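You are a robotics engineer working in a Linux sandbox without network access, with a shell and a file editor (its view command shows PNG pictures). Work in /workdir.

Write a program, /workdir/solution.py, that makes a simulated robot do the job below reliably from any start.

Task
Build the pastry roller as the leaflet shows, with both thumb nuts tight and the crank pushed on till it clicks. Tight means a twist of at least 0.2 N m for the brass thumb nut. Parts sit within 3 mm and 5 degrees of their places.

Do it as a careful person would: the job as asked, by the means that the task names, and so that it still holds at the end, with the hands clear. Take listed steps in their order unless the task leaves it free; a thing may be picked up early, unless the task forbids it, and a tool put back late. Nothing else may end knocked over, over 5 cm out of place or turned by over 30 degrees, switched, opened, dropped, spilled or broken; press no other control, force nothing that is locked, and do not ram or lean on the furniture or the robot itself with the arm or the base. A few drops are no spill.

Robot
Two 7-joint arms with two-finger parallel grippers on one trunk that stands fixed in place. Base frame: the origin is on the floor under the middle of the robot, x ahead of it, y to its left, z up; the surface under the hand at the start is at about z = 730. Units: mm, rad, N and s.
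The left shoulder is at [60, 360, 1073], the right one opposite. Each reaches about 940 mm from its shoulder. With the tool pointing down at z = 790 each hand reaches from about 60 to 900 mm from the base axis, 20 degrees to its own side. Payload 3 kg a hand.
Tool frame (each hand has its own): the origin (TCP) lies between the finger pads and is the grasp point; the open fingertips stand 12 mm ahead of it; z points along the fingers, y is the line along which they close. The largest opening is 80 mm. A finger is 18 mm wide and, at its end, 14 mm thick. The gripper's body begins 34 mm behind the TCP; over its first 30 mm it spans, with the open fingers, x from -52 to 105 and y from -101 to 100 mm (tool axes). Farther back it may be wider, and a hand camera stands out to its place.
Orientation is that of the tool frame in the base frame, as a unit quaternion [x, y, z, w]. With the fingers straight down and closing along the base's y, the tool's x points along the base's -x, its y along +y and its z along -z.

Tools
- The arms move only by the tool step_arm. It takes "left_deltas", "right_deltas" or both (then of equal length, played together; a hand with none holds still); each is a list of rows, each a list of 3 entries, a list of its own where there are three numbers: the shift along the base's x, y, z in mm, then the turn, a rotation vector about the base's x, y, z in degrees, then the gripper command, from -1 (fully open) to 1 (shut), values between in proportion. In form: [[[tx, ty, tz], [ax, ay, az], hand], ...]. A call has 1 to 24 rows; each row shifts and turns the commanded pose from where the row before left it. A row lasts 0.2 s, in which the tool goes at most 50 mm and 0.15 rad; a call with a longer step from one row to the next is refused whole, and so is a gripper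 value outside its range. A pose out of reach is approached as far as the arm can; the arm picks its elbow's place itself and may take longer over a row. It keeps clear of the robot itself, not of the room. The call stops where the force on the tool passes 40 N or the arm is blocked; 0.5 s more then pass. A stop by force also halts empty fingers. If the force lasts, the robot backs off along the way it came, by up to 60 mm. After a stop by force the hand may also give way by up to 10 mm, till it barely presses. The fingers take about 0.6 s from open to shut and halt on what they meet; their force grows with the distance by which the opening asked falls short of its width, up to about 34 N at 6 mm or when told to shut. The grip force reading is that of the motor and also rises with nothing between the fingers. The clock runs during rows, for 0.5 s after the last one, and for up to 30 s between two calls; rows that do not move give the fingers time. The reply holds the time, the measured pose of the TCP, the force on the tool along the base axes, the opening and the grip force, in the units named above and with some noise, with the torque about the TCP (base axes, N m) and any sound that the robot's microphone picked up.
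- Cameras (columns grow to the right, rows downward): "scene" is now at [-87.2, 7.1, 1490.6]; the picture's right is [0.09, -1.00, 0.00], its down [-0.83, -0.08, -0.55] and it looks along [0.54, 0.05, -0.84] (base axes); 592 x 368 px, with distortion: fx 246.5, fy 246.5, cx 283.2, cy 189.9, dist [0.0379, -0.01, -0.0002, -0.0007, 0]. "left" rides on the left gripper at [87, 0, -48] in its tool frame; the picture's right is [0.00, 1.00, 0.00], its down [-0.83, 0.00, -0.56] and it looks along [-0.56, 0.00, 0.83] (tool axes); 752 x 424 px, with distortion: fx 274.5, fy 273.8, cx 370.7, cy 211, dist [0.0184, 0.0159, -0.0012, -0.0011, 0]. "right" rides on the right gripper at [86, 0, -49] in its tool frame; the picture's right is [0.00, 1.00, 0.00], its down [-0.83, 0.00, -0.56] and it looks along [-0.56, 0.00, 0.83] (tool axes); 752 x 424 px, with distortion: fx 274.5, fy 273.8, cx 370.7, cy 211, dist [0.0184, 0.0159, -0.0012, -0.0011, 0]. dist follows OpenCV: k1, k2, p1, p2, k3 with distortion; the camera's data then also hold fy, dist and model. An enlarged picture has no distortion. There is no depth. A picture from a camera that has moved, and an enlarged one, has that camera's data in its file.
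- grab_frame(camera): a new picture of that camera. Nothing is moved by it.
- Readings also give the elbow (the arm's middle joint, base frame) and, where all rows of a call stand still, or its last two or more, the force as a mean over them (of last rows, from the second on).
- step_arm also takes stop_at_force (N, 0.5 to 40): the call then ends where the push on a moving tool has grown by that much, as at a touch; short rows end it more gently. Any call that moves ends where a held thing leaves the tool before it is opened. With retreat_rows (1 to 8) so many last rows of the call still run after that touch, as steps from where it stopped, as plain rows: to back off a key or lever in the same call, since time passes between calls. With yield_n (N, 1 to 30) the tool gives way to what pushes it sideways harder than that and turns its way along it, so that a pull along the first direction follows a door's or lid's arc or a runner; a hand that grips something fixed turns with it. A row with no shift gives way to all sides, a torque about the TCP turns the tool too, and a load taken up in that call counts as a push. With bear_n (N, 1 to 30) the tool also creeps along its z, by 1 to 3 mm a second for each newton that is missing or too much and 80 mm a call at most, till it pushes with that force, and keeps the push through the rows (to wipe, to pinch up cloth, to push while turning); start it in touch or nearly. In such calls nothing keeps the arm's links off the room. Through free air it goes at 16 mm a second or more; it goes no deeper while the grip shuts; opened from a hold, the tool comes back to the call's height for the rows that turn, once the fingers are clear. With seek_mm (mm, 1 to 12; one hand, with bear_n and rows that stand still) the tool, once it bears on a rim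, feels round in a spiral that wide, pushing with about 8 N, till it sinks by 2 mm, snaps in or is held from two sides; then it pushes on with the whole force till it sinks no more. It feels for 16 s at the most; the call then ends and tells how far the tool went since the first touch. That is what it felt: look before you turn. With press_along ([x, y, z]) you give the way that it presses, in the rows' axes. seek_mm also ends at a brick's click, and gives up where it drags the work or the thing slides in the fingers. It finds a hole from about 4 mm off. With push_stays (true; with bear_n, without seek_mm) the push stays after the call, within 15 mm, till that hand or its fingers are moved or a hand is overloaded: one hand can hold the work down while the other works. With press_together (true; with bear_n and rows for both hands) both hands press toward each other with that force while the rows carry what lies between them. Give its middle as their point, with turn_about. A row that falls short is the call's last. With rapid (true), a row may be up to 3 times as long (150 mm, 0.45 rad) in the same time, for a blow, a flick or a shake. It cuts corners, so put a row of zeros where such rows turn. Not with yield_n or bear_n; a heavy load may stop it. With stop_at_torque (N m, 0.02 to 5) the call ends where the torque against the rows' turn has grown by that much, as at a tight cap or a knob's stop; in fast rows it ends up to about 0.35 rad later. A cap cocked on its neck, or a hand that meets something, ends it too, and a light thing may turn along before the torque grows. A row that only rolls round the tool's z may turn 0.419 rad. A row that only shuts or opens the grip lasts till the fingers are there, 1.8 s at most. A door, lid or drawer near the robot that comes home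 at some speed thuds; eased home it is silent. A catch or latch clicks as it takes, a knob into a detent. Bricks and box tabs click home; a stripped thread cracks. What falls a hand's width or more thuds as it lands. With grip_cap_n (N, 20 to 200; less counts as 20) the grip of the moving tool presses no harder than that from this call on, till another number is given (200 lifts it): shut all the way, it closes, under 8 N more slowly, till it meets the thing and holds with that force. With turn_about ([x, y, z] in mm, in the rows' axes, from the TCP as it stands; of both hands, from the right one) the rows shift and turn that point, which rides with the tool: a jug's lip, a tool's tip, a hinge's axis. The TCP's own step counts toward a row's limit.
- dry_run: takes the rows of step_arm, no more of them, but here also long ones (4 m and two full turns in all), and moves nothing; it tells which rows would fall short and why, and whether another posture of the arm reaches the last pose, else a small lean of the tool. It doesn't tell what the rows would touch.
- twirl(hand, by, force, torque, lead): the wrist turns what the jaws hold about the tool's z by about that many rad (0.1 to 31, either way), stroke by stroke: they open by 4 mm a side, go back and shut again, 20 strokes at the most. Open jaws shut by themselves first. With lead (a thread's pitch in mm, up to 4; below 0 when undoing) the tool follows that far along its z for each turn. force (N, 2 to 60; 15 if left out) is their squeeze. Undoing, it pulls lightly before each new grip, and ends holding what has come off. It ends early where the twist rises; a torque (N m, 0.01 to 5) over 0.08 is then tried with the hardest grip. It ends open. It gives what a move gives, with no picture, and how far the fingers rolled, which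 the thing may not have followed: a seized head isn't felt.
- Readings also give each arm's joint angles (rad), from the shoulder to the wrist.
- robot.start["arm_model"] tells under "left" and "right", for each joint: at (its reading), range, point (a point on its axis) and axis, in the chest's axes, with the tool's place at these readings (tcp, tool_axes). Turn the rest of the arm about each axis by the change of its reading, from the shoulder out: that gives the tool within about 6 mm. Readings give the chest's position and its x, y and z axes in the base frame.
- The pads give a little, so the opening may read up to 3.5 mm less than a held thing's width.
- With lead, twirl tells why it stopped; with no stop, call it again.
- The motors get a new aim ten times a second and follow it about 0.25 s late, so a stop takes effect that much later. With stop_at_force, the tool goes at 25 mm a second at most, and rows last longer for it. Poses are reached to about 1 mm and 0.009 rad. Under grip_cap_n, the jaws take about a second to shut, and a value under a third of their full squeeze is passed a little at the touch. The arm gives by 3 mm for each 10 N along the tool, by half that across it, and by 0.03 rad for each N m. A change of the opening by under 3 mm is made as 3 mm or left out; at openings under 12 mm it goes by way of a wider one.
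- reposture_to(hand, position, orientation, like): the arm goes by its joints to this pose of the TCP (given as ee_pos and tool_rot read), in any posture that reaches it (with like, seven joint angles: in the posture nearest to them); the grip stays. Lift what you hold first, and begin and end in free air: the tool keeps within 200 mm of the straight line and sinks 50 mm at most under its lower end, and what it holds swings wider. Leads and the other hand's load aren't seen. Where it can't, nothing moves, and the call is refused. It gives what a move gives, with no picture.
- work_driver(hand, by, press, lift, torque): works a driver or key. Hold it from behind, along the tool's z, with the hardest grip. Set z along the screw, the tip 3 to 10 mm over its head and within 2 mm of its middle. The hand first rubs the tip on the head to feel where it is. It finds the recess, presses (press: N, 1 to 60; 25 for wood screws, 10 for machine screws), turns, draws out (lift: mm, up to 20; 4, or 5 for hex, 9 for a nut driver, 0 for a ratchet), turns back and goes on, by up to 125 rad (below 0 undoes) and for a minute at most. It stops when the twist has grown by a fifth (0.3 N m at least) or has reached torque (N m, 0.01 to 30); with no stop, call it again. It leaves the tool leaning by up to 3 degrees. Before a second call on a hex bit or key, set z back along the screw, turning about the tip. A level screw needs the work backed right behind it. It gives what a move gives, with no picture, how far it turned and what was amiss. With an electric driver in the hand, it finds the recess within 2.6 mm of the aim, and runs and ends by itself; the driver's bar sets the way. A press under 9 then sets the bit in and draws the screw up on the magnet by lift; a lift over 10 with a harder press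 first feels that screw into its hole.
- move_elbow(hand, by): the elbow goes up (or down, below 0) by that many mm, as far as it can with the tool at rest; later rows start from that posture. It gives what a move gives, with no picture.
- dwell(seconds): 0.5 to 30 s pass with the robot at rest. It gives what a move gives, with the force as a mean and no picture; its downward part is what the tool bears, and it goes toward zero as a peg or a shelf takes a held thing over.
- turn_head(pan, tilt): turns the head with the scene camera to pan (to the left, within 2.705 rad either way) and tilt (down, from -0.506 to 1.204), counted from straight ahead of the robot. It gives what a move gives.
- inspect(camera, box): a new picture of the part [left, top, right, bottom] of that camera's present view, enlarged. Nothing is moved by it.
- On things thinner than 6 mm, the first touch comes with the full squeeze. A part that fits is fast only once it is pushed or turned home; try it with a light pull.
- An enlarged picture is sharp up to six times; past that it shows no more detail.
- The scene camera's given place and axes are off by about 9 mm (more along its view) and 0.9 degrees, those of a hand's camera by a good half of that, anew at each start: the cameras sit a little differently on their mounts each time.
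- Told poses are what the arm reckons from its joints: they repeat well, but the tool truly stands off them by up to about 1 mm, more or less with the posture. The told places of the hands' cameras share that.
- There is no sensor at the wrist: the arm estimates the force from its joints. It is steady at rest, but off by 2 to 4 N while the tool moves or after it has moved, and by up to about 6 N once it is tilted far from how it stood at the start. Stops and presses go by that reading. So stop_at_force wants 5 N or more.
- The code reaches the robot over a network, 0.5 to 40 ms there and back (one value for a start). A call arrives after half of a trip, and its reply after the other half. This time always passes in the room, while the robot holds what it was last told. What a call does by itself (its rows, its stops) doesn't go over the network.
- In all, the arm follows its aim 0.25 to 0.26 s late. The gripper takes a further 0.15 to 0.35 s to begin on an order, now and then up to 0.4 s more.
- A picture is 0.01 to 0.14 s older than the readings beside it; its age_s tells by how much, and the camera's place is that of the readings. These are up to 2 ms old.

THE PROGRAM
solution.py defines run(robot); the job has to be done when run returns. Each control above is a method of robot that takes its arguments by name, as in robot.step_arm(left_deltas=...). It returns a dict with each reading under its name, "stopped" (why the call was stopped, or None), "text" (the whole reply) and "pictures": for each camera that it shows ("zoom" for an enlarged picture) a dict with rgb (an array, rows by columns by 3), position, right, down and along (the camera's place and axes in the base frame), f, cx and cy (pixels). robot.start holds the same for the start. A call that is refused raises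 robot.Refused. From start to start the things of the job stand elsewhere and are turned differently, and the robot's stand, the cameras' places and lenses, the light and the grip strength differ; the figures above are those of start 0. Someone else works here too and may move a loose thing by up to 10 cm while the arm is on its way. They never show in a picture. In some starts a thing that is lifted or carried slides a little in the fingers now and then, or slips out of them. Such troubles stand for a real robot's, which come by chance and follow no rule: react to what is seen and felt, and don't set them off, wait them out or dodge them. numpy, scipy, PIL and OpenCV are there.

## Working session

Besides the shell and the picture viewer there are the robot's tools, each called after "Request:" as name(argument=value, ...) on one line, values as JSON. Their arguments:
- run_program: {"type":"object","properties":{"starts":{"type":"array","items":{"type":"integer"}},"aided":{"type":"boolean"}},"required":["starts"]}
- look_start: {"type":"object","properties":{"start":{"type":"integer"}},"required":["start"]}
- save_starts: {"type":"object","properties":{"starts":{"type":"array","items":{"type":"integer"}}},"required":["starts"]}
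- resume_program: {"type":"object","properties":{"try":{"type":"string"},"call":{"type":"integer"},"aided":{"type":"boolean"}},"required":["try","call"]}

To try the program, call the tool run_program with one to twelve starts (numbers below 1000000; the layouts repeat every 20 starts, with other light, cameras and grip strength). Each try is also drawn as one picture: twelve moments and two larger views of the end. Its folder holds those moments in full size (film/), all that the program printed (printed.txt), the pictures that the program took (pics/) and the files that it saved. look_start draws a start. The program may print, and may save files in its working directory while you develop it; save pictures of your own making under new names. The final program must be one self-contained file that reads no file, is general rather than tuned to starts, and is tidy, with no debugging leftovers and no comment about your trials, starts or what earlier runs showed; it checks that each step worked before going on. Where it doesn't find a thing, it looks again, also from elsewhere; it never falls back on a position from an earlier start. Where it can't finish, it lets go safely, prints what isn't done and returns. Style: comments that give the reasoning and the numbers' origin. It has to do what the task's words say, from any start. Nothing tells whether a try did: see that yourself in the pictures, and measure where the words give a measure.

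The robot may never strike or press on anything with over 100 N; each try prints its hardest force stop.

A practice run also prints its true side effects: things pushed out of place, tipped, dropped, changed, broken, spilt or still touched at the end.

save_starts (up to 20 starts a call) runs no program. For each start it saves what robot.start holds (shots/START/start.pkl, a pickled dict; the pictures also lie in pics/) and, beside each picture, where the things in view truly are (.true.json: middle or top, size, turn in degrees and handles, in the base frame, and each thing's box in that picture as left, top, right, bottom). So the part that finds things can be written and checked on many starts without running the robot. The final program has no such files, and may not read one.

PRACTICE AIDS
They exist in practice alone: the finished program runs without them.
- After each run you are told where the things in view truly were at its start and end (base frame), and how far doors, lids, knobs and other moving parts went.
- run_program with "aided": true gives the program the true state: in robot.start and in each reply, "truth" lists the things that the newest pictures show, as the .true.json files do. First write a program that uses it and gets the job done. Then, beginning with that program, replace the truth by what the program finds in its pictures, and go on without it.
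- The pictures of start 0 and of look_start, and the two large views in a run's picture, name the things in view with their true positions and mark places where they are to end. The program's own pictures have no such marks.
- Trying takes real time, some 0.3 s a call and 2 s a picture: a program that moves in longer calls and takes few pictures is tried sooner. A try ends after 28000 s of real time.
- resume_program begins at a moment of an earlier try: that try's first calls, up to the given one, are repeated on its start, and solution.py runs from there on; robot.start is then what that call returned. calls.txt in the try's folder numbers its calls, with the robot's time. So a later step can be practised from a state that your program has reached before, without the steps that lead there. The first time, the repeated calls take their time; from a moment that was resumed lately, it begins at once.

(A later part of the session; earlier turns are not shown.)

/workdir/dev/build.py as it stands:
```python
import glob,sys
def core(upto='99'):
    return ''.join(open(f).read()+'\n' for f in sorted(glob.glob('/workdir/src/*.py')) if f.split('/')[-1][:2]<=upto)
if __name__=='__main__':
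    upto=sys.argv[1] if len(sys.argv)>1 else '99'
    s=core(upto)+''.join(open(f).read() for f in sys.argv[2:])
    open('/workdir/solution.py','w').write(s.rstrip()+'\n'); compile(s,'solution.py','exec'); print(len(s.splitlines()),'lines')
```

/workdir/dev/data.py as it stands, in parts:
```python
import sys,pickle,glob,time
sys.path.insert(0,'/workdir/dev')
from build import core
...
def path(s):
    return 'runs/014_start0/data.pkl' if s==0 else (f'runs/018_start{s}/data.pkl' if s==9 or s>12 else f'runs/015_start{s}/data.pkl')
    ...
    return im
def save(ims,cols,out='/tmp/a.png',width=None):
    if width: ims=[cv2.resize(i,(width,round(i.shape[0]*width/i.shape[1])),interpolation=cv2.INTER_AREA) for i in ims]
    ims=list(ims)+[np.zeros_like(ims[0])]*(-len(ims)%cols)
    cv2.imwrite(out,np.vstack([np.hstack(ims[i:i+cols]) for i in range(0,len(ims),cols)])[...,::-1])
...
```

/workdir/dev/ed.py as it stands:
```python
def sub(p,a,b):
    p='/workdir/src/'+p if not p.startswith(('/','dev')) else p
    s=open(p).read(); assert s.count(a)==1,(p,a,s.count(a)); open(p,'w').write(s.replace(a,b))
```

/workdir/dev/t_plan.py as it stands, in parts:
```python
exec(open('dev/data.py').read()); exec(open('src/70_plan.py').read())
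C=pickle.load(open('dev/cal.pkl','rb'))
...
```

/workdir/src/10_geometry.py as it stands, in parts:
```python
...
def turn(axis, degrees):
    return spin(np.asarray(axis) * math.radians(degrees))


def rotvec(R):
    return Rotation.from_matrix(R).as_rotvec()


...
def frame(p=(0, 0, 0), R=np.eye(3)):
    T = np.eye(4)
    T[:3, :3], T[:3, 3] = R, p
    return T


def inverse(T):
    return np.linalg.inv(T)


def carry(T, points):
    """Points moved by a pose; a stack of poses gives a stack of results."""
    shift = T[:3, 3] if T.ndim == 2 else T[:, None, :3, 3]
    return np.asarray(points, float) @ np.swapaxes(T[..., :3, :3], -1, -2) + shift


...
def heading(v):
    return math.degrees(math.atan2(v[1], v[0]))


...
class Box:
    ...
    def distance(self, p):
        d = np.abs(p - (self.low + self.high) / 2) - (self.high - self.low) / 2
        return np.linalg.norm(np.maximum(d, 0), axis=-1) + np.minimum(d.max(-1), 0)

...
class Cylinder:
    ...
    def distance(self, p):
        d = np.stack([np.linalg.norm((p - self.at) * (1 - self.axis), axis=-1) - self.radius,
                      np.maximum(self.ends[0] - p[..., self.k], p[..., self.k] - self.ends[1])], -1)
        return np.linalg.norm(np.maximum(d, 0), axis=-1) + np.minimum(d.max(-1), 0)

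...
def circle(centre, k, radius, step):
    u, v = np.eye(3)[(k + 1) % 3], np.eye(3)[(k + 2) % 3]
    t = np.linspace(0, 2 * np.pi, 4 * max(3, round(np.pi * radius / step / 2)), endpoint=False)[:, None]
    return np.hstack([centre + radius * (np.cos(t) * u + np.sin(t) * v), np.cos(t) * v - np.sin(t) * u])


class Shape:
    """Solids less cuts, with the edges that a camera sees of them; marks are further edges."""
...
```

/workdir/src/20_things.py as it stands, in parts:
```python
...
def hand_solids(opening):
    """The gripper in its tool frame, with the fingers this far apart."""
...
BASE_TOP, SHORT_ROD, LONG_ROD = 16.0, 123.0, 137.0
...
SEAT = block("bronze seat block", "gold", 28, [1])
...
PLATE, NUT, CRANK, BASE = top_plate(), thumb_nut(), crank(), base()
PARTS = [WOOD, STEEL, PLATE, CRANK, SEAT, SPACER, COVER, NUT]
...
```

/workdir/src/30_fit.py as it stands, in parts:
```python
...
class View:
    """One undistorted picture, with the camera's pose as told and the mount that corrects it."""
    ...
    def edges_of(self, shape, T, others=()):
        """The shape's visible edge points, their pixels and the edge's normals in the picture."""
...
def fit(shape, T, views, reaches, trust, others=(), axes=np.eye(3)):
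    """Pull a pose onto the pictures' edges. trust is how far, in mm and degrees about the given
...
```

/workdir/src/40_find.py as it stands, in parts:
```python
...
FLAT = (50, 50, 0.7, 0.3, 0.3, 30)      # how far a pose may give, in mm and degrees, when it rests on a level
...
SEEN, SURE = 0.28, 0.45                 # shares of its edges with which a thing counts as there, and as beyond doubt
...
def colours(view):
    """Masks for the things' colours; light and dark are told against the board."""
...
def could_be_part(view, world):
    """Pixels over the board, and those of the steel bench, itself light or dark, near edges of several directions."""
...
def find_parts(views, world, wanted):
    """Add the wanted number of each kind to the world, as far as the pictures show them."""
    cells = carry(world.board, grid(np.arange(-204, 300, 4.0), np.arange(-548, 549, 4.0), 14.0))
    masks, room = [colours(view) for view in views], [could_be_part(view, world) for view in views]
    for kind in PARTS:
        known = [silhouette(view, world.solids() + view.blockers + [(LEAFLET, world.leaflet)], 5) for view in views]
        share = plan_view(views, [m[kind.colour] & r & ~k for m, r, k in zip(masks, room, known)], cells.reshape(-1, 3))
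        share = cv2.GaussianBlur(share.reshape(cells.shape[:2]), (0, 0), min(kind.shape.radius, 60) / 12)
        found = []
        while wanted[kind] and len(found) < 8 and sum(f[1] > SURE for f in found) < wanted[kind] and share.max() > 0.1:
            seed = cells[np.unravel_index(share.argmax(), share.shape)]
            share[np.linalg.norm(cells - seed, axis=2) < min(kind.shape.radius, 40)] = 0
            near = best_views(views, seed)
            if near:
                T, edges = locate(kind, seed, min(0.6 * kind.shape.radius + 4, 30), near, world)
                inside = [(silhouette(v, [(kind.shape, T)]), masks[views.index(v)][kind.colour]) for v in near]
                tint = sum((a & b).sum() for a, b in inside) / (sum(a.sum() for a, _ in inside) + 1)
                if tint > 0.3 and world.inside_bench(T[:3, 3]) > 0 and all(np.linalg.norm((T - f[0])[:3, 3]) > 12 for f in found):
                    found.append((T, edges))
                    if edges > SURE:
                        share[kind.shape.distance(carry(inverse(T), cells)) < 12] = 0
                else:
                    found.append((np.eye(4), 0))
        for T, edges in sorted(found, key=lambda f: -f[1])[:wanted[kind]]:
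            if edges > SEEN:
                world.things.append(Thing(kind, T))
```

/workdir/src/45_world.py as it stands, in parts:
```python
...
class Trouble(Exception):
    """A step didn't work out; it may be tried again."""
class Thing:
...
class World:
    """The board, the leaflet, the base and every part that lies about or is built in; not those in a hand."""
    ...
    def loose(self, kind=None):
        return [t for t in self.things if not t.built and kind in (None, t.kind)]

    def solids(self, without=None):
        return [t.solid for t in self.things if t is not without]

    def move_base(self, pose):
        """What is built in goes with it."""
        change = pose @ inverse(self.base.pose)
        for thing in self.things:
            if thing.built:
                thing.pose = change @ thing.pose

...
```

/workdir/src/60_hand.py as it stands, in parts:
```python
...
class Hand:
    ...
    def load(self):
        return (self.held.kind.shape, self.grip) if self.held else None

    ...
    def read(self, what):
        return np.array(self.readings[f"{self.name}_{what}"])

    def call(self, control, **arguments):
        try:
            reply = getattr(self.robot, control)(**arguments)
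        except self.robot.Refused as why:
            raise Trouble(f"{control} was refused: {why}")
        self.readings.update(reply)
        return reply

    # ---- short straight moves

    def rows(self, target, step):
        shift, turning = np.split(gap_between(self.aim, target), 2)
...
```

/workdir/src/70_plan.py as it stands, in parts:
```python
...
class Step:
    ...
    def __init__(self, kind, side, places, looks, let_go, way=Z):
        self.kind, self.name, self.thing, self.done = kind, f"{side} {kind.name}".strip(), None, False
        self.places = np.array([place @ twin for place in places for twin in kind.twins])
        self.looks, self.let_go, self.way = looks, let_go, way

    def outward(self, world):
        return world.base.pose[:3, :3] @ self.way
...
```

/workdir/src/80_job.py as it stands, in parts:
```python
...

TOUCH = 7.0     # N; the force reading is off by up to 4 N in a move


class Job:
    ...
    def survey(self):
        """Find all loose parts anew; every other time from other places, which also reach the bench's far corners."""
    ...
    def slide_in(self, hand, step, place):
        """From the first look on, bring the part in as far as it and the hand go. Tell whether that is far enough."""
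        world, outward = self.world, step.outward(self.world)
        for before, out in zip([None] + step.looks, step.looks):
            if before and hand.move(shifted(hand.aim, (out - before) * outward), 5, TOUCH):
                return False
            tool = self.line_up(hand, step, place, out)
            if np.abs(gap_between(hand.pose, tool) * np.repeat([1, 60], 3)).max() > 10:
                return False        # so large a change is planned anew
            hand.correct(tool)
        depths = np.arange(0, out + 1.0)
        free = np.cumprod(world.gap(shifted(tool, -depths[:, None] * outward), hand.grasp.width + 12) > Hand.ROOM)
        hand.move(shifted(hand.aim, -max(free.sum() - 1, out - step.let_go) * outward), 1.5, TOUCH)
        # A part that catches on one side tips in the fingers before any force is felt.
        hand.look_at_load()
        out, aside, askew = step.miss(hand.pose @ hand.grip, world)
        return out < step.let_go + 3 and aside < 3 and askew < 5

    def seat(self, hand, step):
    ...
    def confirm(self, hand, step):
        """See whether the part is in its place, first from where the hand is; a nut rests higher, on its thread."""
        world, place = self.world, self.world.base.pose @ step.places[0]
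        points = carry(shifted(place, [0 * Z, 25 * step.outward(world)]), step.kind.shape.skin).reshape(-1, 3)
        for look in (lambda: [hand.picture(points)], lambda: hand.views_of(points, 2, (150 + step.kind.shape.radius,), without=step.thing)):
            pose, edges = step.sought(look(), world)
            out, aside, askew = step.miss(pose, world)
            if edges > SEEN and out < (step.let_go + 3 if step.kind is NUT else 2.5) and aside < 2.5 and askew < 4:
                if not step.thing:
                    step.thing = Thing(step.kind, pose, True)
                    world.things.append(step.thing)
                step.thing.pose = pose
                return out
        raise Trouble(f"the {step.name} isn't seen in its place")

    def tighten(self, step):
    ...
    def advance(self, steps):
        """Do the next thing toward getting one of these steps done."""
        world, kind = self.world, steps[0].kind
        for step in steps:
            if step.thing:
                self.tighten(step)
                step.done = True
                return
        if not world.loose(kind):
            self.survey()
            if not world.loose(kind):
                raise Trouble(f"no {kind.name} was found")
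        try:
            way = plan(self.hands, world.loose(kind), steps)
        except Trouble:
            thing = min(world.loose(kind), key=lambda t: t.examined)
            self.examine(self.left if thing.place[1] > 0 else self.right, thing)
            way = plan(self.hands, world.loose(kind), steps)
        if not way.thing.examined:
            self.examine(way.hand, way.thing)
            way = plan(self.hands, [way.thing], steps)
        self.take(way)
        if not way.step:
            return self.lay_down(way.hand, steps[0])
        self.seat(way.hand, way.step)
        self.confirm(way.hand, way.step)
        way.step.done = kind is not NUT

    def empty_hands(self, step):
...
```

```bash
cd /workdir; cut -c1-250 runs/019_start1/log.txt | head -70
```

```text
  29    30s    29r calibrate [523.1   8.  737.6] yaw 0.2 tilt 0.28 edges 0.56
  48    57s    52r calibrate [525.3   7.2 738.4] yaw 0.0 tilt 0.22 edges 0.55
  48    57s    53r == ckpt bronze seat block
  70    83s    76r   base [-2.4  0.5  0.3] [-0.3  0.1  0.2] edges 0.74
  70    83s    97r survey wooden [611 262 758]; steel  [521 262 757]; top pl [388 246 739]; crank [ 392 -308  749]; bronze [ 360 -189  752]; bronze [ 499 -148  751]; white  [ 466 -424  757] tilt 12; white  [385 -35 759]; black  [ 342 -113  751]; blac
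  70    83s   101r plan bronze seat block [ 360.5 -189.   751.8] left w 18 lean 0 cost 0.7 -> left bronze seat block
  78   118s   124r   locate bronze seat block [ 363.  -189.4  752.4] tilt 0 edges 0.77 [74, 78]
  78   118s   126r plan bronze seat block [ 363.  -189.4  752.4] left w 18 lean 0 cost 0.7 -> left bronze seat block
  87   135s   142r   taken w 18.0 look edges 0.84
  90   138s   149r   load [-1.  -0.2  0. ] [-0.1 -0.3  0.1] edges 0.88 fits 1 w 18.0
  91   138s   150r   base [ 2.4 -0.2 -0.6] [ 0.3 -0.  -0. ] edges 0.76
  95   151s   182r   load [ 0.4 -0.1 -0.3] [-0.1  0.5 -0.2] edges 0.82 fits 1 w 18.0
  95   151s   182r   slide_in True miss [62.6  1.5  0.6] F [-3.   1.4 -1.4]
  98   154s   187r   sought left bronze seat block [-0.3  0.9  0.2] edges 0.72 [98]
  98   154s   187r == ckpt bronze seat block
  98   154s   188r plan bronze seat block [ 498.6 -148.2  751.3] right w 58 lean 0 cost 2.1 -> right bronze seat block
 106   165s   199r   locate bronze seat block [ 498.6 -147.9  752.4] tilt 0 edges 0.70 [102, 106]
 106   165s   200r plan bronze seat block [ 498.6 -147.9  752.4] right w 58 lean 0 cost 2.1 -> right bronze seat block
 109   170s   205r !! TROUBLE in take the bronze seat block doesn't lie as it did
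 109   170s   205r == ckpt bronze seat block
 109   170s   206r plan bronze seat block [ 498.6 -147.9  752.4] right w 58 lean 0 cost 2.8 -> right bronze seat block
 115   177s   214r   locate bronze seat block [ 498.  -131.6  752.5] tilt 180 edges 0.13 [111, 115]
 115   177s   214r !! TROUBLE in examine the bronze seat block isn't where it was
 115   177s   214r == ckpt bronze seat block
 156   222s   258r   base [ 0.1 -0.3  0.6] [ 0.  -0.1 -0.2] edges 0.73
 156   222s   286r survey wooden [611 262 758]; steel  [521 262 759]; top pl [388 246 739]; crank [ 393 -307  748]; bronze [ 465 -109  752]; white  [388 -35 759]; white  [ 466 -424  757] tilt 12; black  [ 653 -368  752]; black  [ 343 -113  751]; thum
 156   222s   287r plan bronze seat block [ 465.3 -108.7  751.6] right w 58 lean 10 cost 2.0 -> right bronze seat block
 163   260s   314r   locate bronze seat block [ 464.8 -108.   751.6] tilt 0 edges 0.73 [159, 163]
 163   260s   315r plan bronze seat block [ 464.8 -108.   751.6] right w 58 lean 10 cost 2.0 -> right bronze seat block
 172   274s   330r   taken w 58.0 look edges 0.83
 175   277s   335r   load [-1.4  0.1 -0.5] [0.2 0.8 0.1] edges 0.80 fits 1 w 57.7
 176   277s   335r   base [-2.8  0.5 -0.7] [-0.2  0.2  0.2] edges 0.66
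 178   282s   344r    * step_arm right stopped in row 15 (right hand): the force on the tool changed by as much as was asked; the commanded pose now   [524.  -62.5 891. ] [-0.6  3.4  1.1] 
 179   282s   345r   load [ 0.1  0.4 -0. ] [-0. -0. -0.] edges 0.80 fits 1 w 57.7
 179   282s   345r   slide_in False miss [113.6   0.8   0.4] F [-0.6  3.4  1.1]
 182   284s   351r   load [0.1 0.  0.1] [ 0.1 -0.1  0. ] edges 0.81 fits 1 w 57.7
 183   284s   352r   base [-0.1  0.1  0.1] [ 0.1 -0.  -0. ] edges 0.67
 185   288s   360r    * step_arm right stopped in row 15 (right hand): the force on the tool changed by as much as was asked; the commanded pose now   [523.9 -63.  891.7] [-1.4  3.6 -1.2] 
 186   288s   361r   load [-0.2 -0.1 -0.3] [ 0.1 -0.  -0. ] edges 0.80 fits 1 w 57.7
 186   288s   361r   slide_in False miss [114.5   0.4   0.4] F [-1.4  3.6 -1.2]
 188   290s   365r    * reposture_to right stopped (right hand): the held thing left the tool; the commanded pose is now the measured one  [524.8 -63.7 912. ] [0.3 1.5 1. ] 
 188   290s   365r !! TROUBLE in seat stopped (right hand): the held thing left the tool; the commanded pose is now the measured one
 193   298s   372r   laid [ 505.2 -199.6  752. ]
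 193   298s   372r == ckpt bronze seat block
 193   298s   374r plan bronze seat block [ 505.2 -199.6  752. ] right w 18 lean 0 cost 0.7 -> right bronze seat block
 199   305s   382r   locate bronze seat block [ 507.  -186.4  752. ] tilt 180 edges 0.01 [195, 199]
 199   305s   382r !! TROUBLE in examine the bronze seat block isn't where it was
 199   305s   382r == ckpt bronze seat block
 223   339s   414r   base [ 0.6 -0.6  0.3] [-0.1 -0.1 -0. ] edges 0.78
 223   339s   446r survey wooden [611 262 758]; steel  [521 262 757]; top pl [388 246 739]; crank [ 392 -308  749]; bronze [ 515 -399  747] tilt 90; white  [386 -35 759]; white  [ 467 -425  756] tilt 12; black  [ 653 -368  752]; black  [ 343 -113  75
 223   339s   446r plan bronze seat block [ 515.1 -399.   747.3] right w 28 lean 0 cost 3.9 -> ASIDE
 231   378s   474r   locate bronze seat block [ 500.8 -402.7  746.9] tilt 90 edges 0.13 [226, 231]
 231   378s   474r !! TROUBLE in examine the bronze seat block isn't where it was
 231   378s   474r == ckpt bronze seat block
 271   422s   513r   base [1.7 0.2 0.6] [ 0.3  0.  -0.3] edges 0.69
 271   422s   549r survey wooden [611 262 758]; steel  [521 262 758]; top pl [388 246 739]; crank [ 393 -307  749]; bronze [ 531 -402  767] tilt 90; white  [387 -35 759]; white  [ 466 -424  757] tilt 12; black  [ 653 -368  752]; black  [ 343 -113  75
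 271   422s   550r plan bronze seat block [ 530.6 -402.   766.6] right w 18 lean 20 cost 1.8 -> ASIDE
 278   459s   573r   locate bronze seat block [ 530.  -399.8  767.5] tilt 94 edges 0.25 [274, 278]
 278   459s   573r !! TROUBLE in examine the bronze seat block isn't where it was
 278   459s   573r == ckpt bronze seat block
 301   487s   594r   base [-1.9 -0.2 -0.4] [-0.3  0.   0.2] edges 0.76
 301   487s   619r survey wooden [611 262 758]; steel  [521 262 757]; top pl [388 246 739]; crank [ 392 -308  749]; bronze [ 383 -246  766] tilt 90; white  [ 467 -424  756] tilt 12; white  [385 -35 759]; black  [ 653 -368  751]; black  [ 343 -113  75
 301   487s   620r plan bronze seat block [ 382.8 -245.6  766.4] right w 18 lean 60 cost 7.0 -> right bronze seat block
 308   519s   639r   locate bronze seat block [ 377.1 -256.3  746.9] tilt 90 edges 0.14 [304, 308]
 308   519s   639r !! TROUBLE in examine the bronze seat block isn't where it was
 308   519s   639r == ckpt bronze seat block
 348   562s   672r   base [2.4 0.1 0.3] [ 0.3 -0.1 -0.2] edges 0.70
 348   562s   702r survey wooden [611 262 758]; steel  [521 262 758]; top pl [388 246 739]; crank [ 393 -307  748]; bronze [ 530 -402  767] tilt 90; white  [387 -35 759]; white  [ 466 -424  757] tilt 12; black  [ 653 -368  752]; black  [ 343 -113  75
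 348   562s   703r plan bronze seat block [ 530.1 -402.2  766.8] right w 18 lean 20 cost 1.8 -> ASIDE
 355   600s   726r   locate bronze seat block [ 529.9 -400.   767.6] tilt 94 edges 0.25 [351, 355]
```

```bash
cd /workdir; export OMP_NUM_THREADS=1; cat runs/019_start1/pics/175_zoom.json | head -c 700; cat > dev/tr.py <<'E'
import sys,pickle,glob,time,json
sys.path.insert(0,'/workdir/dev')
from build import core
exec(core('99'))
np.set_printoptions(precision=2,suppress=True,linewidth=200)
KINDS={k.name:k for k in PARTS+[BASE]}
class Try:
    def __init__(s,name):
        s.dir=glob.glob(f'/workdir/runs/{name}*')[0]; s.D=pickle.load(open(s.dir+'/dev.pkl','rb')); s.V=s.D['views']
        s.off=0
        fs=sorted(glob.glob(s.dir+'/pics/*_zoom.png'),key=lambda f:int(f.split('/')[-1].split('_')[0])); s.files=dict(zip(sorted(s.V),fs[-len(s.V):]))
    def view(s,n,mount=None):
        f=s.files[n]; j=json.load(open(f[:-3]+'json')); d=s.V[n]
        j['rgb']=cv2.imread(f)[...,::-1]; j.setdefault('f',j.get('fx'))
        v=View(j,d['mount'].copy() if mount is None else mount,[(Shape(hand_solids(d['width'])[:7],step=50.0),d['tool'])]); v.n=n; v.tool=d['tool']; v.drawn=[(KINDS[k],T) for k,T in d['drawn']]; v.hand=d['hand']
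        return v
    def world(s,n):
        c=s.D['ck'][max(k for k in s.D['ck'] if k<=n)]; w=World(); w.board,w.leaflet=c['board'],c['leaflet']; K=PARTS+[BASE]
        w.things=[Thing(K[k],P,b) for k,P,b,e in c['things']]; w.base=w.things[0]; return w
def draw(view,items,up=1,col=(0,0,255)):
    im=cv2.resize(view.rgb.astype(np.uint8),None,fx=up,fy=up,interpolation=cv2.INTER_CUBIC)
    for s,T in items:
        _,uv,_=view.edges_of(s,T,[i for i in items if i[1] is not T])
        for u,v in (uv+.5)*up-.5: cv2.circle(im,(int(u*16),int(v*16)),14,col,-1,cv2.LINE_AA,4)
    return im
def save(ims,cols,out='/tmp/a.png',width=None):
    if width: ims=[cv2.resize(i,(width,round(i.shape[0]*width/i.shape[1])),interpolation=cv2.INTER_AREA) for i in ims]
    h=max(i.shape[0] for i in ims); ims=[np.pad(i,((0,h-i.shape[0]),(0,0),(0,0))) for i in ims]
    ims=list(ims)+[np.zeros_like(ims[0])]*(-len(ims)%cols)
    cv2.imwrite(out,np.vstack([np.hstack(ims[i:i+cols]) for i in range(0,len(ims),cols)])[...,::-1])
if __name__=='__main__':
    t=Try(sys.argv[1]); ims=[]
    for n in sys.argv[2:]:
        v=t.view(int(n.rstrip('r'))); im=draw(v,[] if n.endswith('r') else [(k.shape,T) for k,T in v.drawn]); cv2.putText(im,n,(5,20),0,0.7,(255,255,0),2); ims.append(im)
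    save(ims,2 if len(ims)<=6 else 3,width=752 if len(ims)<=6 else 500)
E
python dev/tr.py 019_start1 175 176 179 90 91 95
```

```text
cat: runs/019_start1/pics/175_zoom.json: No such file or directory
```

View /tmp/a.png

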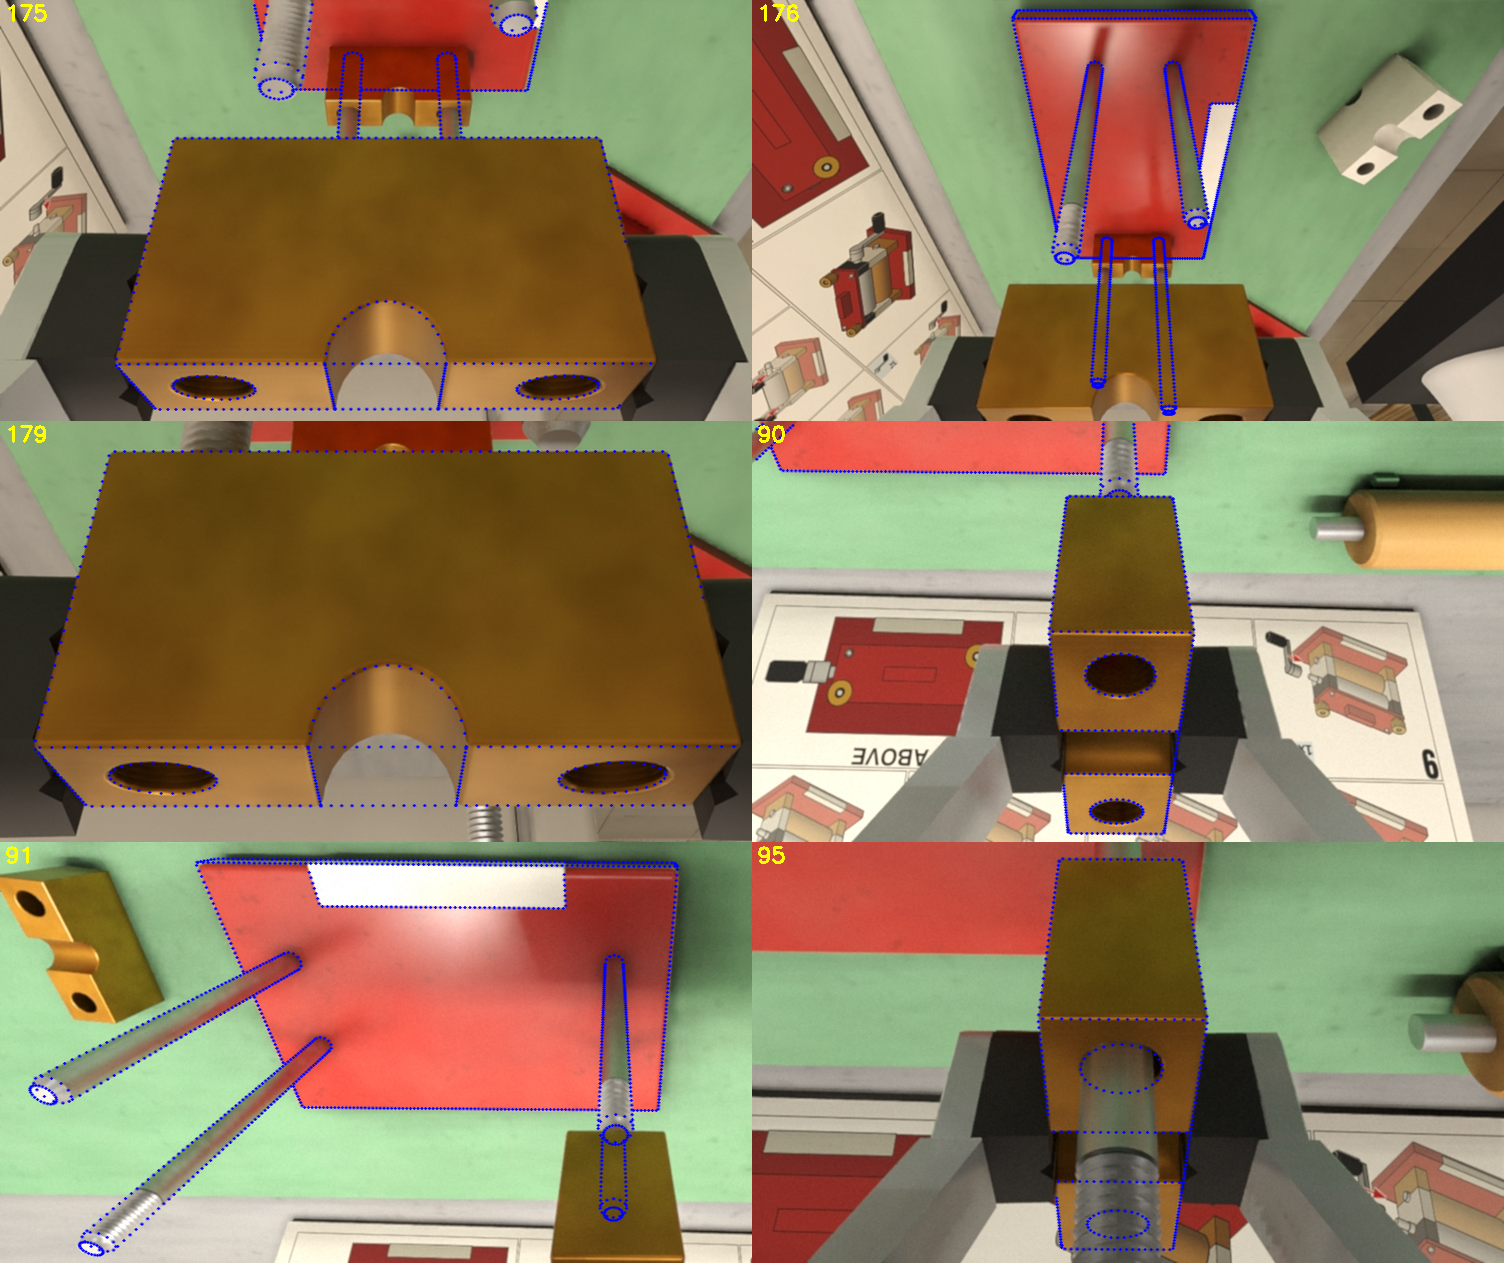

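```bash
cd /workdir; export OMP_NUM_THREADS=1; cat > /tmp/d4.py <<'E'
__name__='x'
exec(open('dev/tr.py').read())
t=Try('019_start1')
for a,b,side in ((90,91,1),(175,176,-1),(182,183,-1)):
    va,vb=t.view(a),t.view(b); w=t.world(a)
    blk=va.drawn[0][1]; B=va.drawn[1][1]
    others=w.solids(w.base)+[(SEAT.shape,blk)]
    tips=np.array([(x,70*side,LONG_ROD if x*side<0 else SHORT_ROD) for x in(-20,20)])
    print(a,'tool',va.tool[:3,3],'blk',blk[:3,3],np.degrees(rotvec(blk[:3,:3]@turn(Z,-round(heading(blk[:3,0])/90)*90))),'base',B[:3,3],np.degrees(rotvec(B[:3,:3])))
    for nm,tr in (('flat',FLAT),('z3',(50,50,3,.3,.3,30)),('free',(50,50,5,3,3,30)),('stiff',(50,50,.1,.02,.02,30))):
        lv=frame((*B[:2,3],738),turn(Z,heading(B[:3,0])))
        P,e=fit(BASE.shape,lv,[va,vb],(3,2,1.5,1,1),tr,others)
        print('  ',nm,carry(P,tips).ravel(),np.degrees(rotvec(P[:3,:3])),round(e,2))
    for nm,tr in (('prior',(6,.5,6,1.5,12,1.5)),('free',(6,6,6,12,12,12))):
        P,e=fit(SEAT.shape,blk,[va],(2,1.5,1,1),tr,w.solids(),va.tool[:3,:3]); print('   blk',nm,(inverse(va.tool)@P)[:3,3],np.degrees(rotvec(P[:3,:3]@blk[:3,:3].T)),round(e,2))
v=t.view(175); im=draw(v,[(k.shape,T) for k,T in v.drawn],3); v2=t.view(90); im2=draw(v2,[(k.shape,T) for k,T in v2.drawn],3)
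save([im[:420,650:1750],im2[:420,550:1650]],1)
E
python /tmp/d4.py
```

```text
90 tool [522.8  77.5 912.4] blk [523.77  77.24 902.36] [ 0.01 -0.17  0.14] base [525.34   7.56 738.03] [0.06 0.28 0.2 ]
   flat [505.91  77.39 874.97 545.86  77.48 860.81] [0.01 0.23 0.13] 0.76
   z3 [505.91  77.39 874.97 545.86  77.48 860.81] [0.01 0.23 0.13] 0.76
   free [506.08  77.38 875.02 546.01  77.45 860.81] [0.02 0.3  0.1 ] 0.76
   stiff [505.11  77.39 874.99 545.11  77.61 860.99] [-0.    0.    0.32] 0.75
   blk prior [-0.98 -0.27  9.99] [-0.02  0.07 -0.04] 0.88
   blk free [-0.97 -0.27  9.99] [-0.04  0.08 -0.04] 0.88
175 tool [526.  -62.7 912.9] blk [525.87 -61.36 903.62] [-0.66 -0.16  0.12] base [522.61   7.71 737.94] [-0.16  0.37  0.23]
   flat [503.69 -62.1  861.27 543.76 -61.85 875.04] [-0.13  0.32  0.31] 0.66
   z3 [503.69 -62.07 861.25 543.77 -61.82 875.02] [-0.14  0.33  0.31] 0.65
   free [503.76 -62.04 861.33 543.85 -61.79 875.05] [-0.18  0.4   0.28] 0.66
   stiff [503.37 -62.34 861.   543.37 -62.01 875.  ] [-0.    0.    0.46] 0.61
   blk prior [0.34 0.1  9.34] [0.14 0.02 0.02] 0.8
   blk free [0.34 0.1  9.34] [0.15 0.03 0.05] 0.8
182 tool [524.8 -62.7 911. ] blk [524.17 -61.49 901.63] [-0.41  0.49 -0.08] base [522.56   7.82 738.02] [-0.11  0.34  0.22]
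   flat [503.59 -62.09 861.29 543.66 -61.87 875.06] [-0.08  0.33  0.29] 0.66
   z3 [503.56 -62.07 861.25 543.64 -61.87 875.03] [-0.08  0.32  0.27] 0.66
   free [503.66 -62.   861.25 543.76 -61.81 874.96] [-0.11  0.41  0.24] 0.65
   stiff [503.29 -62.16 861.01 543.29 -61.86 875.  ] [-0.    0.    0.43] 0.62
   blk prior [0.54 0.5  9.39] [0.12 0.05 0.05] 0.81
   blk free [0.54 0.5  9.39] [0.12 0.06 0.08] 0.81
```

View /tmp/a.png

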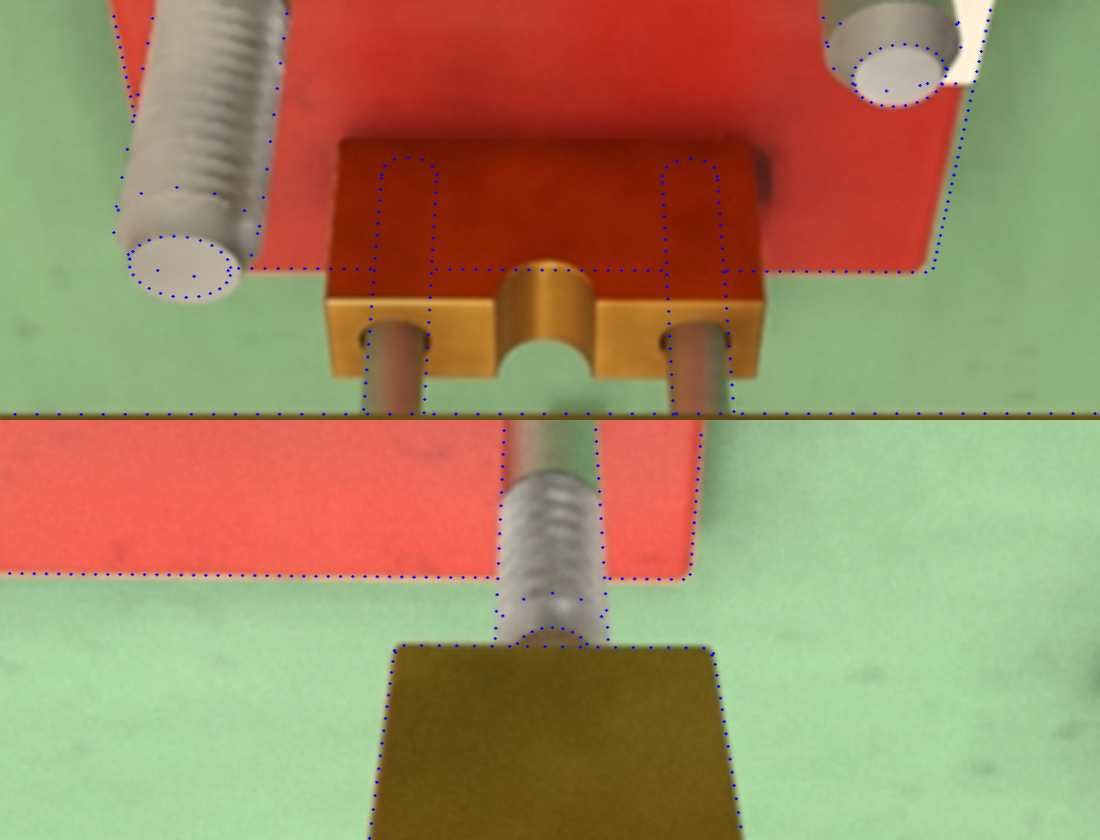

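```bash
cd /workdir; export OMP_NUM_THREADS=1; python - <<'E'
exec(open('dev/ed.py').read())
p='60_hand.py'
sub(p,'''        self.readings.update(reply)
        return reply
''','''        self.readings.update(reply)
        if self.held and "left the tool" in (reply.get("stopped") or ""):
            name, self.held, self.aim = self.held.kind.name, None, self.pose
            raise Trouble(f"the {name} has slipped out")
        return reply
''')
p='40_find.py'
sub(p,'''    masks, room = [colours(view) for view in views], [could_be_part(view, world) for view in views]
''','''    masks, room = [colours(view) for view in views], [could_be_part(view, world) for view in views]
    doubtful = []
''')
sub(p,'''        for T, edges in sorted(found, key=lambda f: -f[1])[:wanted[kind]]:
            if edges > SEEN:
                world.things.append(Thing(kind, T))
''','''        for T, edges in sorted(found, key=lambda f: -f[1]):
            if edges > SURE and len(world.loose(kind)) < wanted[kind]:
                world.things.append(Thing(kind, T))
            elif edges > SEEN:
                doubtful.append((edges, Thing(kind, T)))
    # A poor fit may be another part of the same colour, so these come last.
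    for _, thing in sorted(doubtful, key=lambda d: -d[0]):
        if len(world.loose(thing.kind)) < wanted[thing.kind] and not world.overlaps(thing):
            world.things.append(thing)
''')
p='45_world.py'
sub(p,'''    def move_base(self, pose):''','''    def overlaps(self, thing):
        return any(min(shape.distance(carry(inverse(T), thing.skin)).min(),
                       thing.kind.shape.distance(carry(inverse(thing.pose) @ T, shape.skin)).min()) < -3.5 for shape, T in self.solids())

    def move_base(self, pose):''')
p='80_job.py'
sub(p,'''TOUCH = 7.0     # N; the force reading is off by up to 4 N in a move
''','''TOUCH = 7.0     # N; the force reading is off by up to 4 N in a move
CAUGHT = 13.0   # N; a chamfer that guides a part in by 1 mm adds 7 N, and the base slides from 20 N on
''')
sub(p,"outward), 1.5, TOUCH)","outward), 1.5, CAUGHT)")
sub(p,'''        """See whether the part is in its place, first from where the hand is; a nut rests higher, on its thread."""''','''        """Whether the part is in its place; a nut rests higher, on its thread. The hand looks first from where it is."""''')
sub(p,'''                if not step.thing:
                    step.thing = Thing(step.kind, pose, True)
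                    world.things.append(step.thing)
                step.thing.pose = pose
                return out
        raise Trouble(f"the {step.name} isn't seen in its place")
''','''                step.thing, step.done = Thing(step.kind, pose, True), step.kind is not NUT
                world.things.append(step.thing)
                return True
        return False
''')
sub(p,'''        if not world.loose(kind):
            self.survey()
''','''        if len(world.loose(kind)) < len(steps):
            # One that slipped out over its place may have dropped right in.
            if any(self.confirm(step.tried, step) for step in steps if step.tried):
                return
            self.survey()
''')
sub(p,'''        self.seat(way.hand, way.step)
        self.confirm(way.hand, way.step)
        way.step.done = kind is not NUT
''','''        way.step.tried = way.hand
        self.seat(way.hand, way.step)
        if not self.confirm(way.hand, way.step):
            raise Trouble(f"the {way.step.name} isn't seen in its place")
''')
p='70_plan.py'
sub(p,'''        self.looks, self.let_go, self.way = looks, let_go, way
''','''        self.looks, self.let_go, self.way = looks, let_go, way
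        self.tried = None       # the hand that last brought a part to it
''')
E
python dev/build.py 99 dev/x_log.py
```

```text
1836 lines
```

Request:
run_program(starts=[1,2,5])

```text
start 1: the program ran to its end; ended at 1329 s after 944 calls; force stops 0; side effects: none; picture: runs/020_start1/film.png
truly, at the start (base frame, mm): bronze seat block middle [500.0, -149.0, 752.0], turned -96.0 degrees; bronze seat block middle [362.0, -189.0, 752.0], turned -126.0 degrees; white spacer block middle [467.0, -425.0, 757.0], turned -168.0 degrees; white spacer block middle [387.0, -35.0, 759.0], turned 154.0 degrees; black cover block middle [344.0, -113.0, 751.0], turned 58.0 degrees; black cover block middle [654.0, -369.0, 751.0], turned -48.0 degrees; wooden roller middle [611.0, 262.0, 758.0], turned -180.0 degrees; steel drive roller middle [521.0, 251.0, 758.0], turned 180.0 degrees; red top plate middle [388.0, 246.0, 750.0], turned 137.0 degrees; brass thumb nut middle [534.0, -398.0, 748.0], turned -144.0 degrees; brass thumb nut middle [386.0, -244.0, 748.0], turned -1.0 degrees; roller crank middle [422.0, -341.0, 749.0], turned 0.0 degrees; roller base middle [525.0, 7.0, 806.0], turned -90.0 degrees; green prep board middle [495.0, -13.0, 737.0], turned -90.0 degrees; roller leaflet middle [791.0, 63.0, 863.0], turned -91.0 degrees
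truly, at the end (base frame, mm): bronze seat block middle [526.0, -63.0, 768.0], turned -90.0 degrees; bronze seat block middle [524.0, 77.0, 768.0], turned -90.0 degrees; white spacer block middle [525.0, -63.0, 803.0], turned 90.0 degrees; white spacer block middle [524.0, 78.0, 803.0], turned -90.0 degrees; black cover block middle [525.0, -63.0, 836.0], turned -90.0 degrees; black cover block middle [524.0, 77.0, 836.0], turned -90.0 degrees; wooden roller middle [525.0, 8.0, 782.0], turned -180.0 degrees; steel drive roller middle [525.0, -3.0, 823.0], turned 180.0 degrees; red top plate middle [573.0, -249.0, 750.0], turned 90.0 degrees; brass thumb nut middle [534.0, -398.0, 748.0], turned -144.0 degrees; brass thumb nut middle [386.0, -244.0, 748.0], turned -1.0 degrees; roller crank middle [422.0, -341.0, 749.0], turned 0.0 degrees
Trying again: the black cover block has slipped out.
Trying again: the black cover block doesn't lie as it did.
Trying again: the black cover block isn't where it was.
Trying again: the black cover block has slipped out.
Trying again: the base isn't seen where it was.
Trying again: the base isn't seen where it was.
Trying again: the base isn't seen where it was.
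Trying again: the base isn't seen where it was.
Trying again: the base isn't seen where it was.
Trying again: the base isn't seen where it was.
Trying again: the base isn't seen where it was.
Trying again: the base isn't seen where it was.
Trying again: the top plate has slipped out.
Trying again: the base isn't seen where it was.
Trying again: the base isn't seen where it was.
Trying again: the top plate has slipped out.
Trying again: the base isn't seen where it was.
Trying again: the base isn't seen where it was.
Not done: top plate, left thumb nut, right thumb nut, crank.

start 2: the program crashed; ended at 2 s after 2 calls; force stops 0; side effects: none; picture: runs/020_start2/film.png
truly, at the start (base frame, mm): bronze seat block middle [637.0, -223.0, 752.0], turned -79.0 degrees; bronze seat block middle [331.0, -295.0, 752.0], turned -44.0 degrees; white spacer block middle [597.0, -370.0, 759.0], turned -73.0 degrees; white spacer block middle [372.0, -54.0, 759.0], turned -67.0 degrees; black cover block middle [494.0, -136.0, 751.0], turned 122.0 degrees; black cover block middle [489.0, -452.0, 743.0], turned -151.0 degrees; wooden roller middle [611.0, 262.0, 758.0], turned -180.0 degrees; steel drive roller middle [521.0, 251.0, 758.0], turned 180.0 degrees; red top plate middle [388.0, 304.0, 750.0], turned -127.0 degrees; brass thumb nut middle [601.0, -125.0, 748.0], turned 128.0 degrees; brass thumb nut middle [396.0, -134.0, 748.0], turned -29.0 degrees; roller crank middle [422.0, -341.0, 749.0], turned 0.0 degrees; roller leaflet middle [805.0, 45.0, 863.0], turned -88.0 degrees; roller base middle [525.0, 7.0, 806.0], turned -90.0 degrees; green prep board middle [495.0, -13.0, 737.0], turned -90.0 degrees
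truly, at the end (base frame, mm): bronze seat block middle [637.0, -223.0, 752.0], turned -79.0 degrees; bronze seat block middle [331.0, -295.0, 752.0], turned -44.0 degrees; white spacer block middle [597.0, -370.0, 759.0], turned -73.0 degrees; white spacer block middle [372.0, -54.0, 759.0], turned -67.0 degrees; black cover block middle [494.0, -136.0, 751.0], turned 122.0 degrees; black cover block middle [489.0, -452.0, 743.0], turned -151.0 degrees; wooden roller middle [611.0, 262.0, 758.0], turned -180.0 degrees; steel drive roller middle [521.0, 251.0, 758.0], turned 180.0 degrees; red top plate middle [388.0, 304.0, 750.0], turned -127.0 degrees; brass thumb nut middle [601.0, -125.0, 748.0], turned 128.0 degrees; brass thumb nut middle [396.0, -134.0, 748.0], turned -29.0 degrees; roller crank middle [422.0, -341.0, 749.0], turned 0.0 degrees; roller base middle [525.0, 7.0, 806.0], turned -90.0 degrees; roller leaflet middle [805.0, 45.0, 863.0], turned -88.0 degrees; green prep board middle [495.0, -13.0, 737.0], turned -90.0 degrees
home)
    ~~~~~~~~~~~^^^^^^^^^^^
  File "solution.py", line 1110, in travel
    self.other.park()
    ~~~~~~~~~~~~~~~^^
  File "solution.py", line 1126, in park
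    self.travel(self.home)
    ~~~~~~~~~~~^^^^^^^^^^^
  File "solution.py", line 1110, in travel
    self.other.park()
    ~~~~~~~~~~~~~~~^^
  File "solution.py", line 1126, in park
    self.travel(self.home)
    ~~~~~~~~~~~^^^^^^^^^^^
  File "solution.py", line 1110, in travel
    self.other.park()
    ~~~~~~~~~~~~~~~^^
  File "solution.py", line 1126, in park
    self.travel(self.home)
    ~~~~~~~~~~~^^^^^^^^^^^
  File "solution.py", line 1110, in travel
    self.other.park()
    ~~~~~~~~~~~~~~~^^
  File "solution.py", line 1126, in park
    self.travel(self.home)
    ~~~~~~~~~~~^^^^^^^^^^^
  File "solution.py", line 1110, in travel
    self.other.park()
    ~~~~~~~~~~~~~~~^^
  File "solution.py", line 1126, in park
    self.travel(self.home)
    ~~~~~~~~~~~^^^^^^^^^^^
  File "solution.py", line 1110, in travel
    self.other.park()
    ~~~~~~~~~~~~~~~^^
  File "solution.py", line 1126, in park
    self.travel(self.home)
    ~~~~~~~~~~~^^^^^^^^^^^
  File "solution.py", line 1110, in travel
    self.other.park()
    ~~~~~~~~~~~~~~~^^
  File "solution.py", line 1126, in park
    self.travel(self.home)
    ~~~~~~~~~~~^^^^^^^^^^^
  File "solution.py", line 1110, in travel
    self.other.park()
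    ~~~~~~~~~~~~~~~^^
  File "solution.py", line 1126, in park
    self.travel(self.home)
    ~~~~~~~~~~~^^^^^^^^^^^
  File "solution.py", line 1110, in travel
    self.other.park()
    ~~~~~~~~~~~~~~~^^
  File "solution.py", line 1126, in park
    self.travel(self.home)
    ~~~~~~~~~~~^^^^^^^^^^^
  File "solution.py", line 1110, in travel
    self.other.park()
    ~~~~~~~~~~~~~~~^^
  File "solution.py", line 1126, in park
    self.travel(self.home)
    ~~~~~~~~~~~^^^^^^^^^^^
  File "solution.py", line 1110, in travel
    self.other.park()
    ~~~~~~~~~~~~~~~^^
  File "solution.py", line 1126, in park
    self.travel(self.home)
    ~~~~~~~~~~~^^^^^^^^^^^
  File "solution.py", line 1110, in travel
    self.other.park()
    ~~~~~~~~~~~~~~~^^
  File "solution.py", line 1126, in park
    self.travel(self.home)
    ~~~~~~~~~~~^^^^^^^^^^^
  File "solution.py", line 1110, in travel
    self.other.park()
    ~~~~~~~~~~~~~~~^^
  File "solution.py", line 1125, in park
    if np.abs(self.read("joint angles") - self.home).max() > 0.3:
              ~~~~~~~~~^^^^^^^^^^^^^^^^
RecursionError: maximum recursion depth exceeded

start 5: the program crashed; ended at 3 s after 2 calls; force stops 0; side effects: none; picture: runs/020_start5/film.png
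truly, at the start (base frame, mm): bronze seat block middle [443.0, 18.0, 752.0], turned 179.0 degrees; bronze seat block middle [372.0, -116.0, 752.0], turned 40.0 degrees; white spacer block middle [654.0, -293.0, 759.0], turned -127.0 degrees; white spacer block middle [627.0, -111.0, 759.0], turned 142.0 degrees; black cover block middle [337.0, 69.0, 751.0], turned 132.0 degrees; black cover block middle [598.0, -377.0, 749.0], turned 25.0 degrees; wooden roller middle [611.0, 312.0, 758.0], turned 180.0 degrees; steel drive roller middle [521.0, 301.0, 758.0], turned 180.0 degrees; red top plate middle [340.0, 235.0, 750.0], turned 103.0 degrees; brass thumb nut middle [513.0, -407.0, 740.0], turned -39.0 degrees; brass thumb nut middle [357.0, -245.0, 748.0], turned -85.0 degrees; roller crank middle [421.0, -291.0, 749.0], turned 0.0 degrees; roller base middle [525.0, 57.0, 806.0], turned -90.0 degrees; green prep board middle [495.0, 37.0, 737.0], turned -90.0 degrees; roller leaflet middle [806.0, 46.0, 863.0], turned -94.0 degrees
truly, at the end (base frame, mm): bronze seat block middle [443.0, 18.0, 752.0], turned 179.0 degrees; bronze seat block middle [372.0, -116.0, 752.0], turned 40.0 degrees; white spacer block middle [654.0, -293.0, 759.0], turned -127.0 degrees; white spacer block middle [627.0, -111.0, 759.0], turned 142.0 degrees; black cover block middle [337.0, 69.0, 751.0], turned 132.0 degrees; black cover block middle [598.0, -377.0, 749.0], turned 25.0 degrees; wooden roller middle [611.0, 312.0, 758.0], turned 180.0 degrees; steel drive roller middle [521.0, 301.0, 758.0], turned 180.0 degrees; red top plate middle [340.0, 235.0, 750.0], turned 103.0 degrees; brass thumb nut middle [513.0, -407.0, 740.0], turned -39.0 degrees; brass thumb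 nut middle [357.0, -245.0, 748.0], turned -85.0 degrees; roller crank middle [421.0, -291.0, 749.0], turned 0.0 degrees; roller base middle [525.0, 57.0, 806.0], turned -90.0 degrees; green prep board middle [495.0, 37.0, 737.0], turned -90.0 degrees
home)
    ~~~~~~~~~~~^^^^^^^^^^^
  File "solution.py", line 1110, in travel
    self.other.park()
    ~~~~~~~~~~~~~~~^^
  File "solution.py", line 1126, in park
    self.travel(self.home)
    ~~~~~~~~~~~^^^^^^^^^^^
  File "solution.py", line 1110, in travel
    self.other.park()
    ~~~~~~~~~~~~~~~^^
  File "solution.py", line 1126, in park
    self.travel(self.home)
    ~~~~~~~~~~~^^^^^^^^^^^
  File "solution.py", line 1110, in travel
    self.other.park()
    ~~~~~~~~~~~~~~~^^
  File "solution.py", line 1126, in park
    self.travel(self.home)
    ~~~~~~~~~~~^^^^^^^^^^^
  File "solution.py", line 1110, in travel
    self.other.park()
    ~~~~~~~~~~~~~~~^^
  File "solution.py", line 1126, in park
    self.travel(self.home)
    ~~~~~~~~~~~^^^^^^^^^^^
  File "solution.py", line 1110, in travel
    self.other.park()
    ~~~~~~~~~~~~~~~^^
  File "solution.py", line 1126, in park
    self.travel(self.home)
    ~~~~~~~~~~~^^^^^^^^^^^
  File "solution.py", line 1110, in travel
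    self.other.park()
    ~~~~~~~~~~~~~~~^^
  File "solution.py", line 1126, in park
    self.travel(self.home)
    ~~~~~~~~~~~^^^^^^^^^^^
  File "solution.py", line 1110, in travel
    self.other.park()
    ~~~~~~~~~~~~~~~^^
  File "solution.py", line 1126, in park
    self.travel(self.home)
    ~~~~~~~~~~~^^^^^^^^^^^
  File "solution.py", line 1110, in travel
    self.other.park()
    ~~~~~~~~~~~~~~~^^
  File "solution.py", line 1126, in park
    self.travel(self.home)
    ~~~~~~~~~~~^^^^^^^^^^^
  File "solution.py", line 1110, in travel
    self.other.park()
    ~~~~~~~~~~~~~~~^^
  File "solution.py", line 1126, in park
    self.travel(self.home)
    ~~~~~~~~~~~^^^^^^^^^^^
  File "solution.py", line 1110, in travel
    self.other.park()
    ~~~~~~~~~~~~~~~^^
  File "solution.py", line 1126, in park
    self.travel(self.home)
    ~~~~~~~~~~~^^^^^^^^^^^
  File "solution.py", line 1110, in travel
    self.other.park()
    ~~~~~~~~~~~~~~~^^
  File "solution.py", line 1126, in park
    self.travel(self.home)
    ~~~~~~~~~~~^^^^^^^^^^^
  File "solution.py", line 1110, in travel
    self.other.park()
    ~~~~~~~~~~~~~~~^^
  File "solution.py", line 1126, in park
    self.travel(self.home)
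    ~~~~~~~~~~~^^^^^^^^^^^
  File "solution.py", line 1110, in travel
    self.other.park()
    ~~~~~~~~~~~~~~~^^
  File "solution.py", line 1125, in park
    if np.abs(self.read("joint angles") - self.home).max() > 0.3:
              ~~~~~~~~~^^^^^^^^^^^^^^^^
RecursionError: maximum recursion depth exceeded
```

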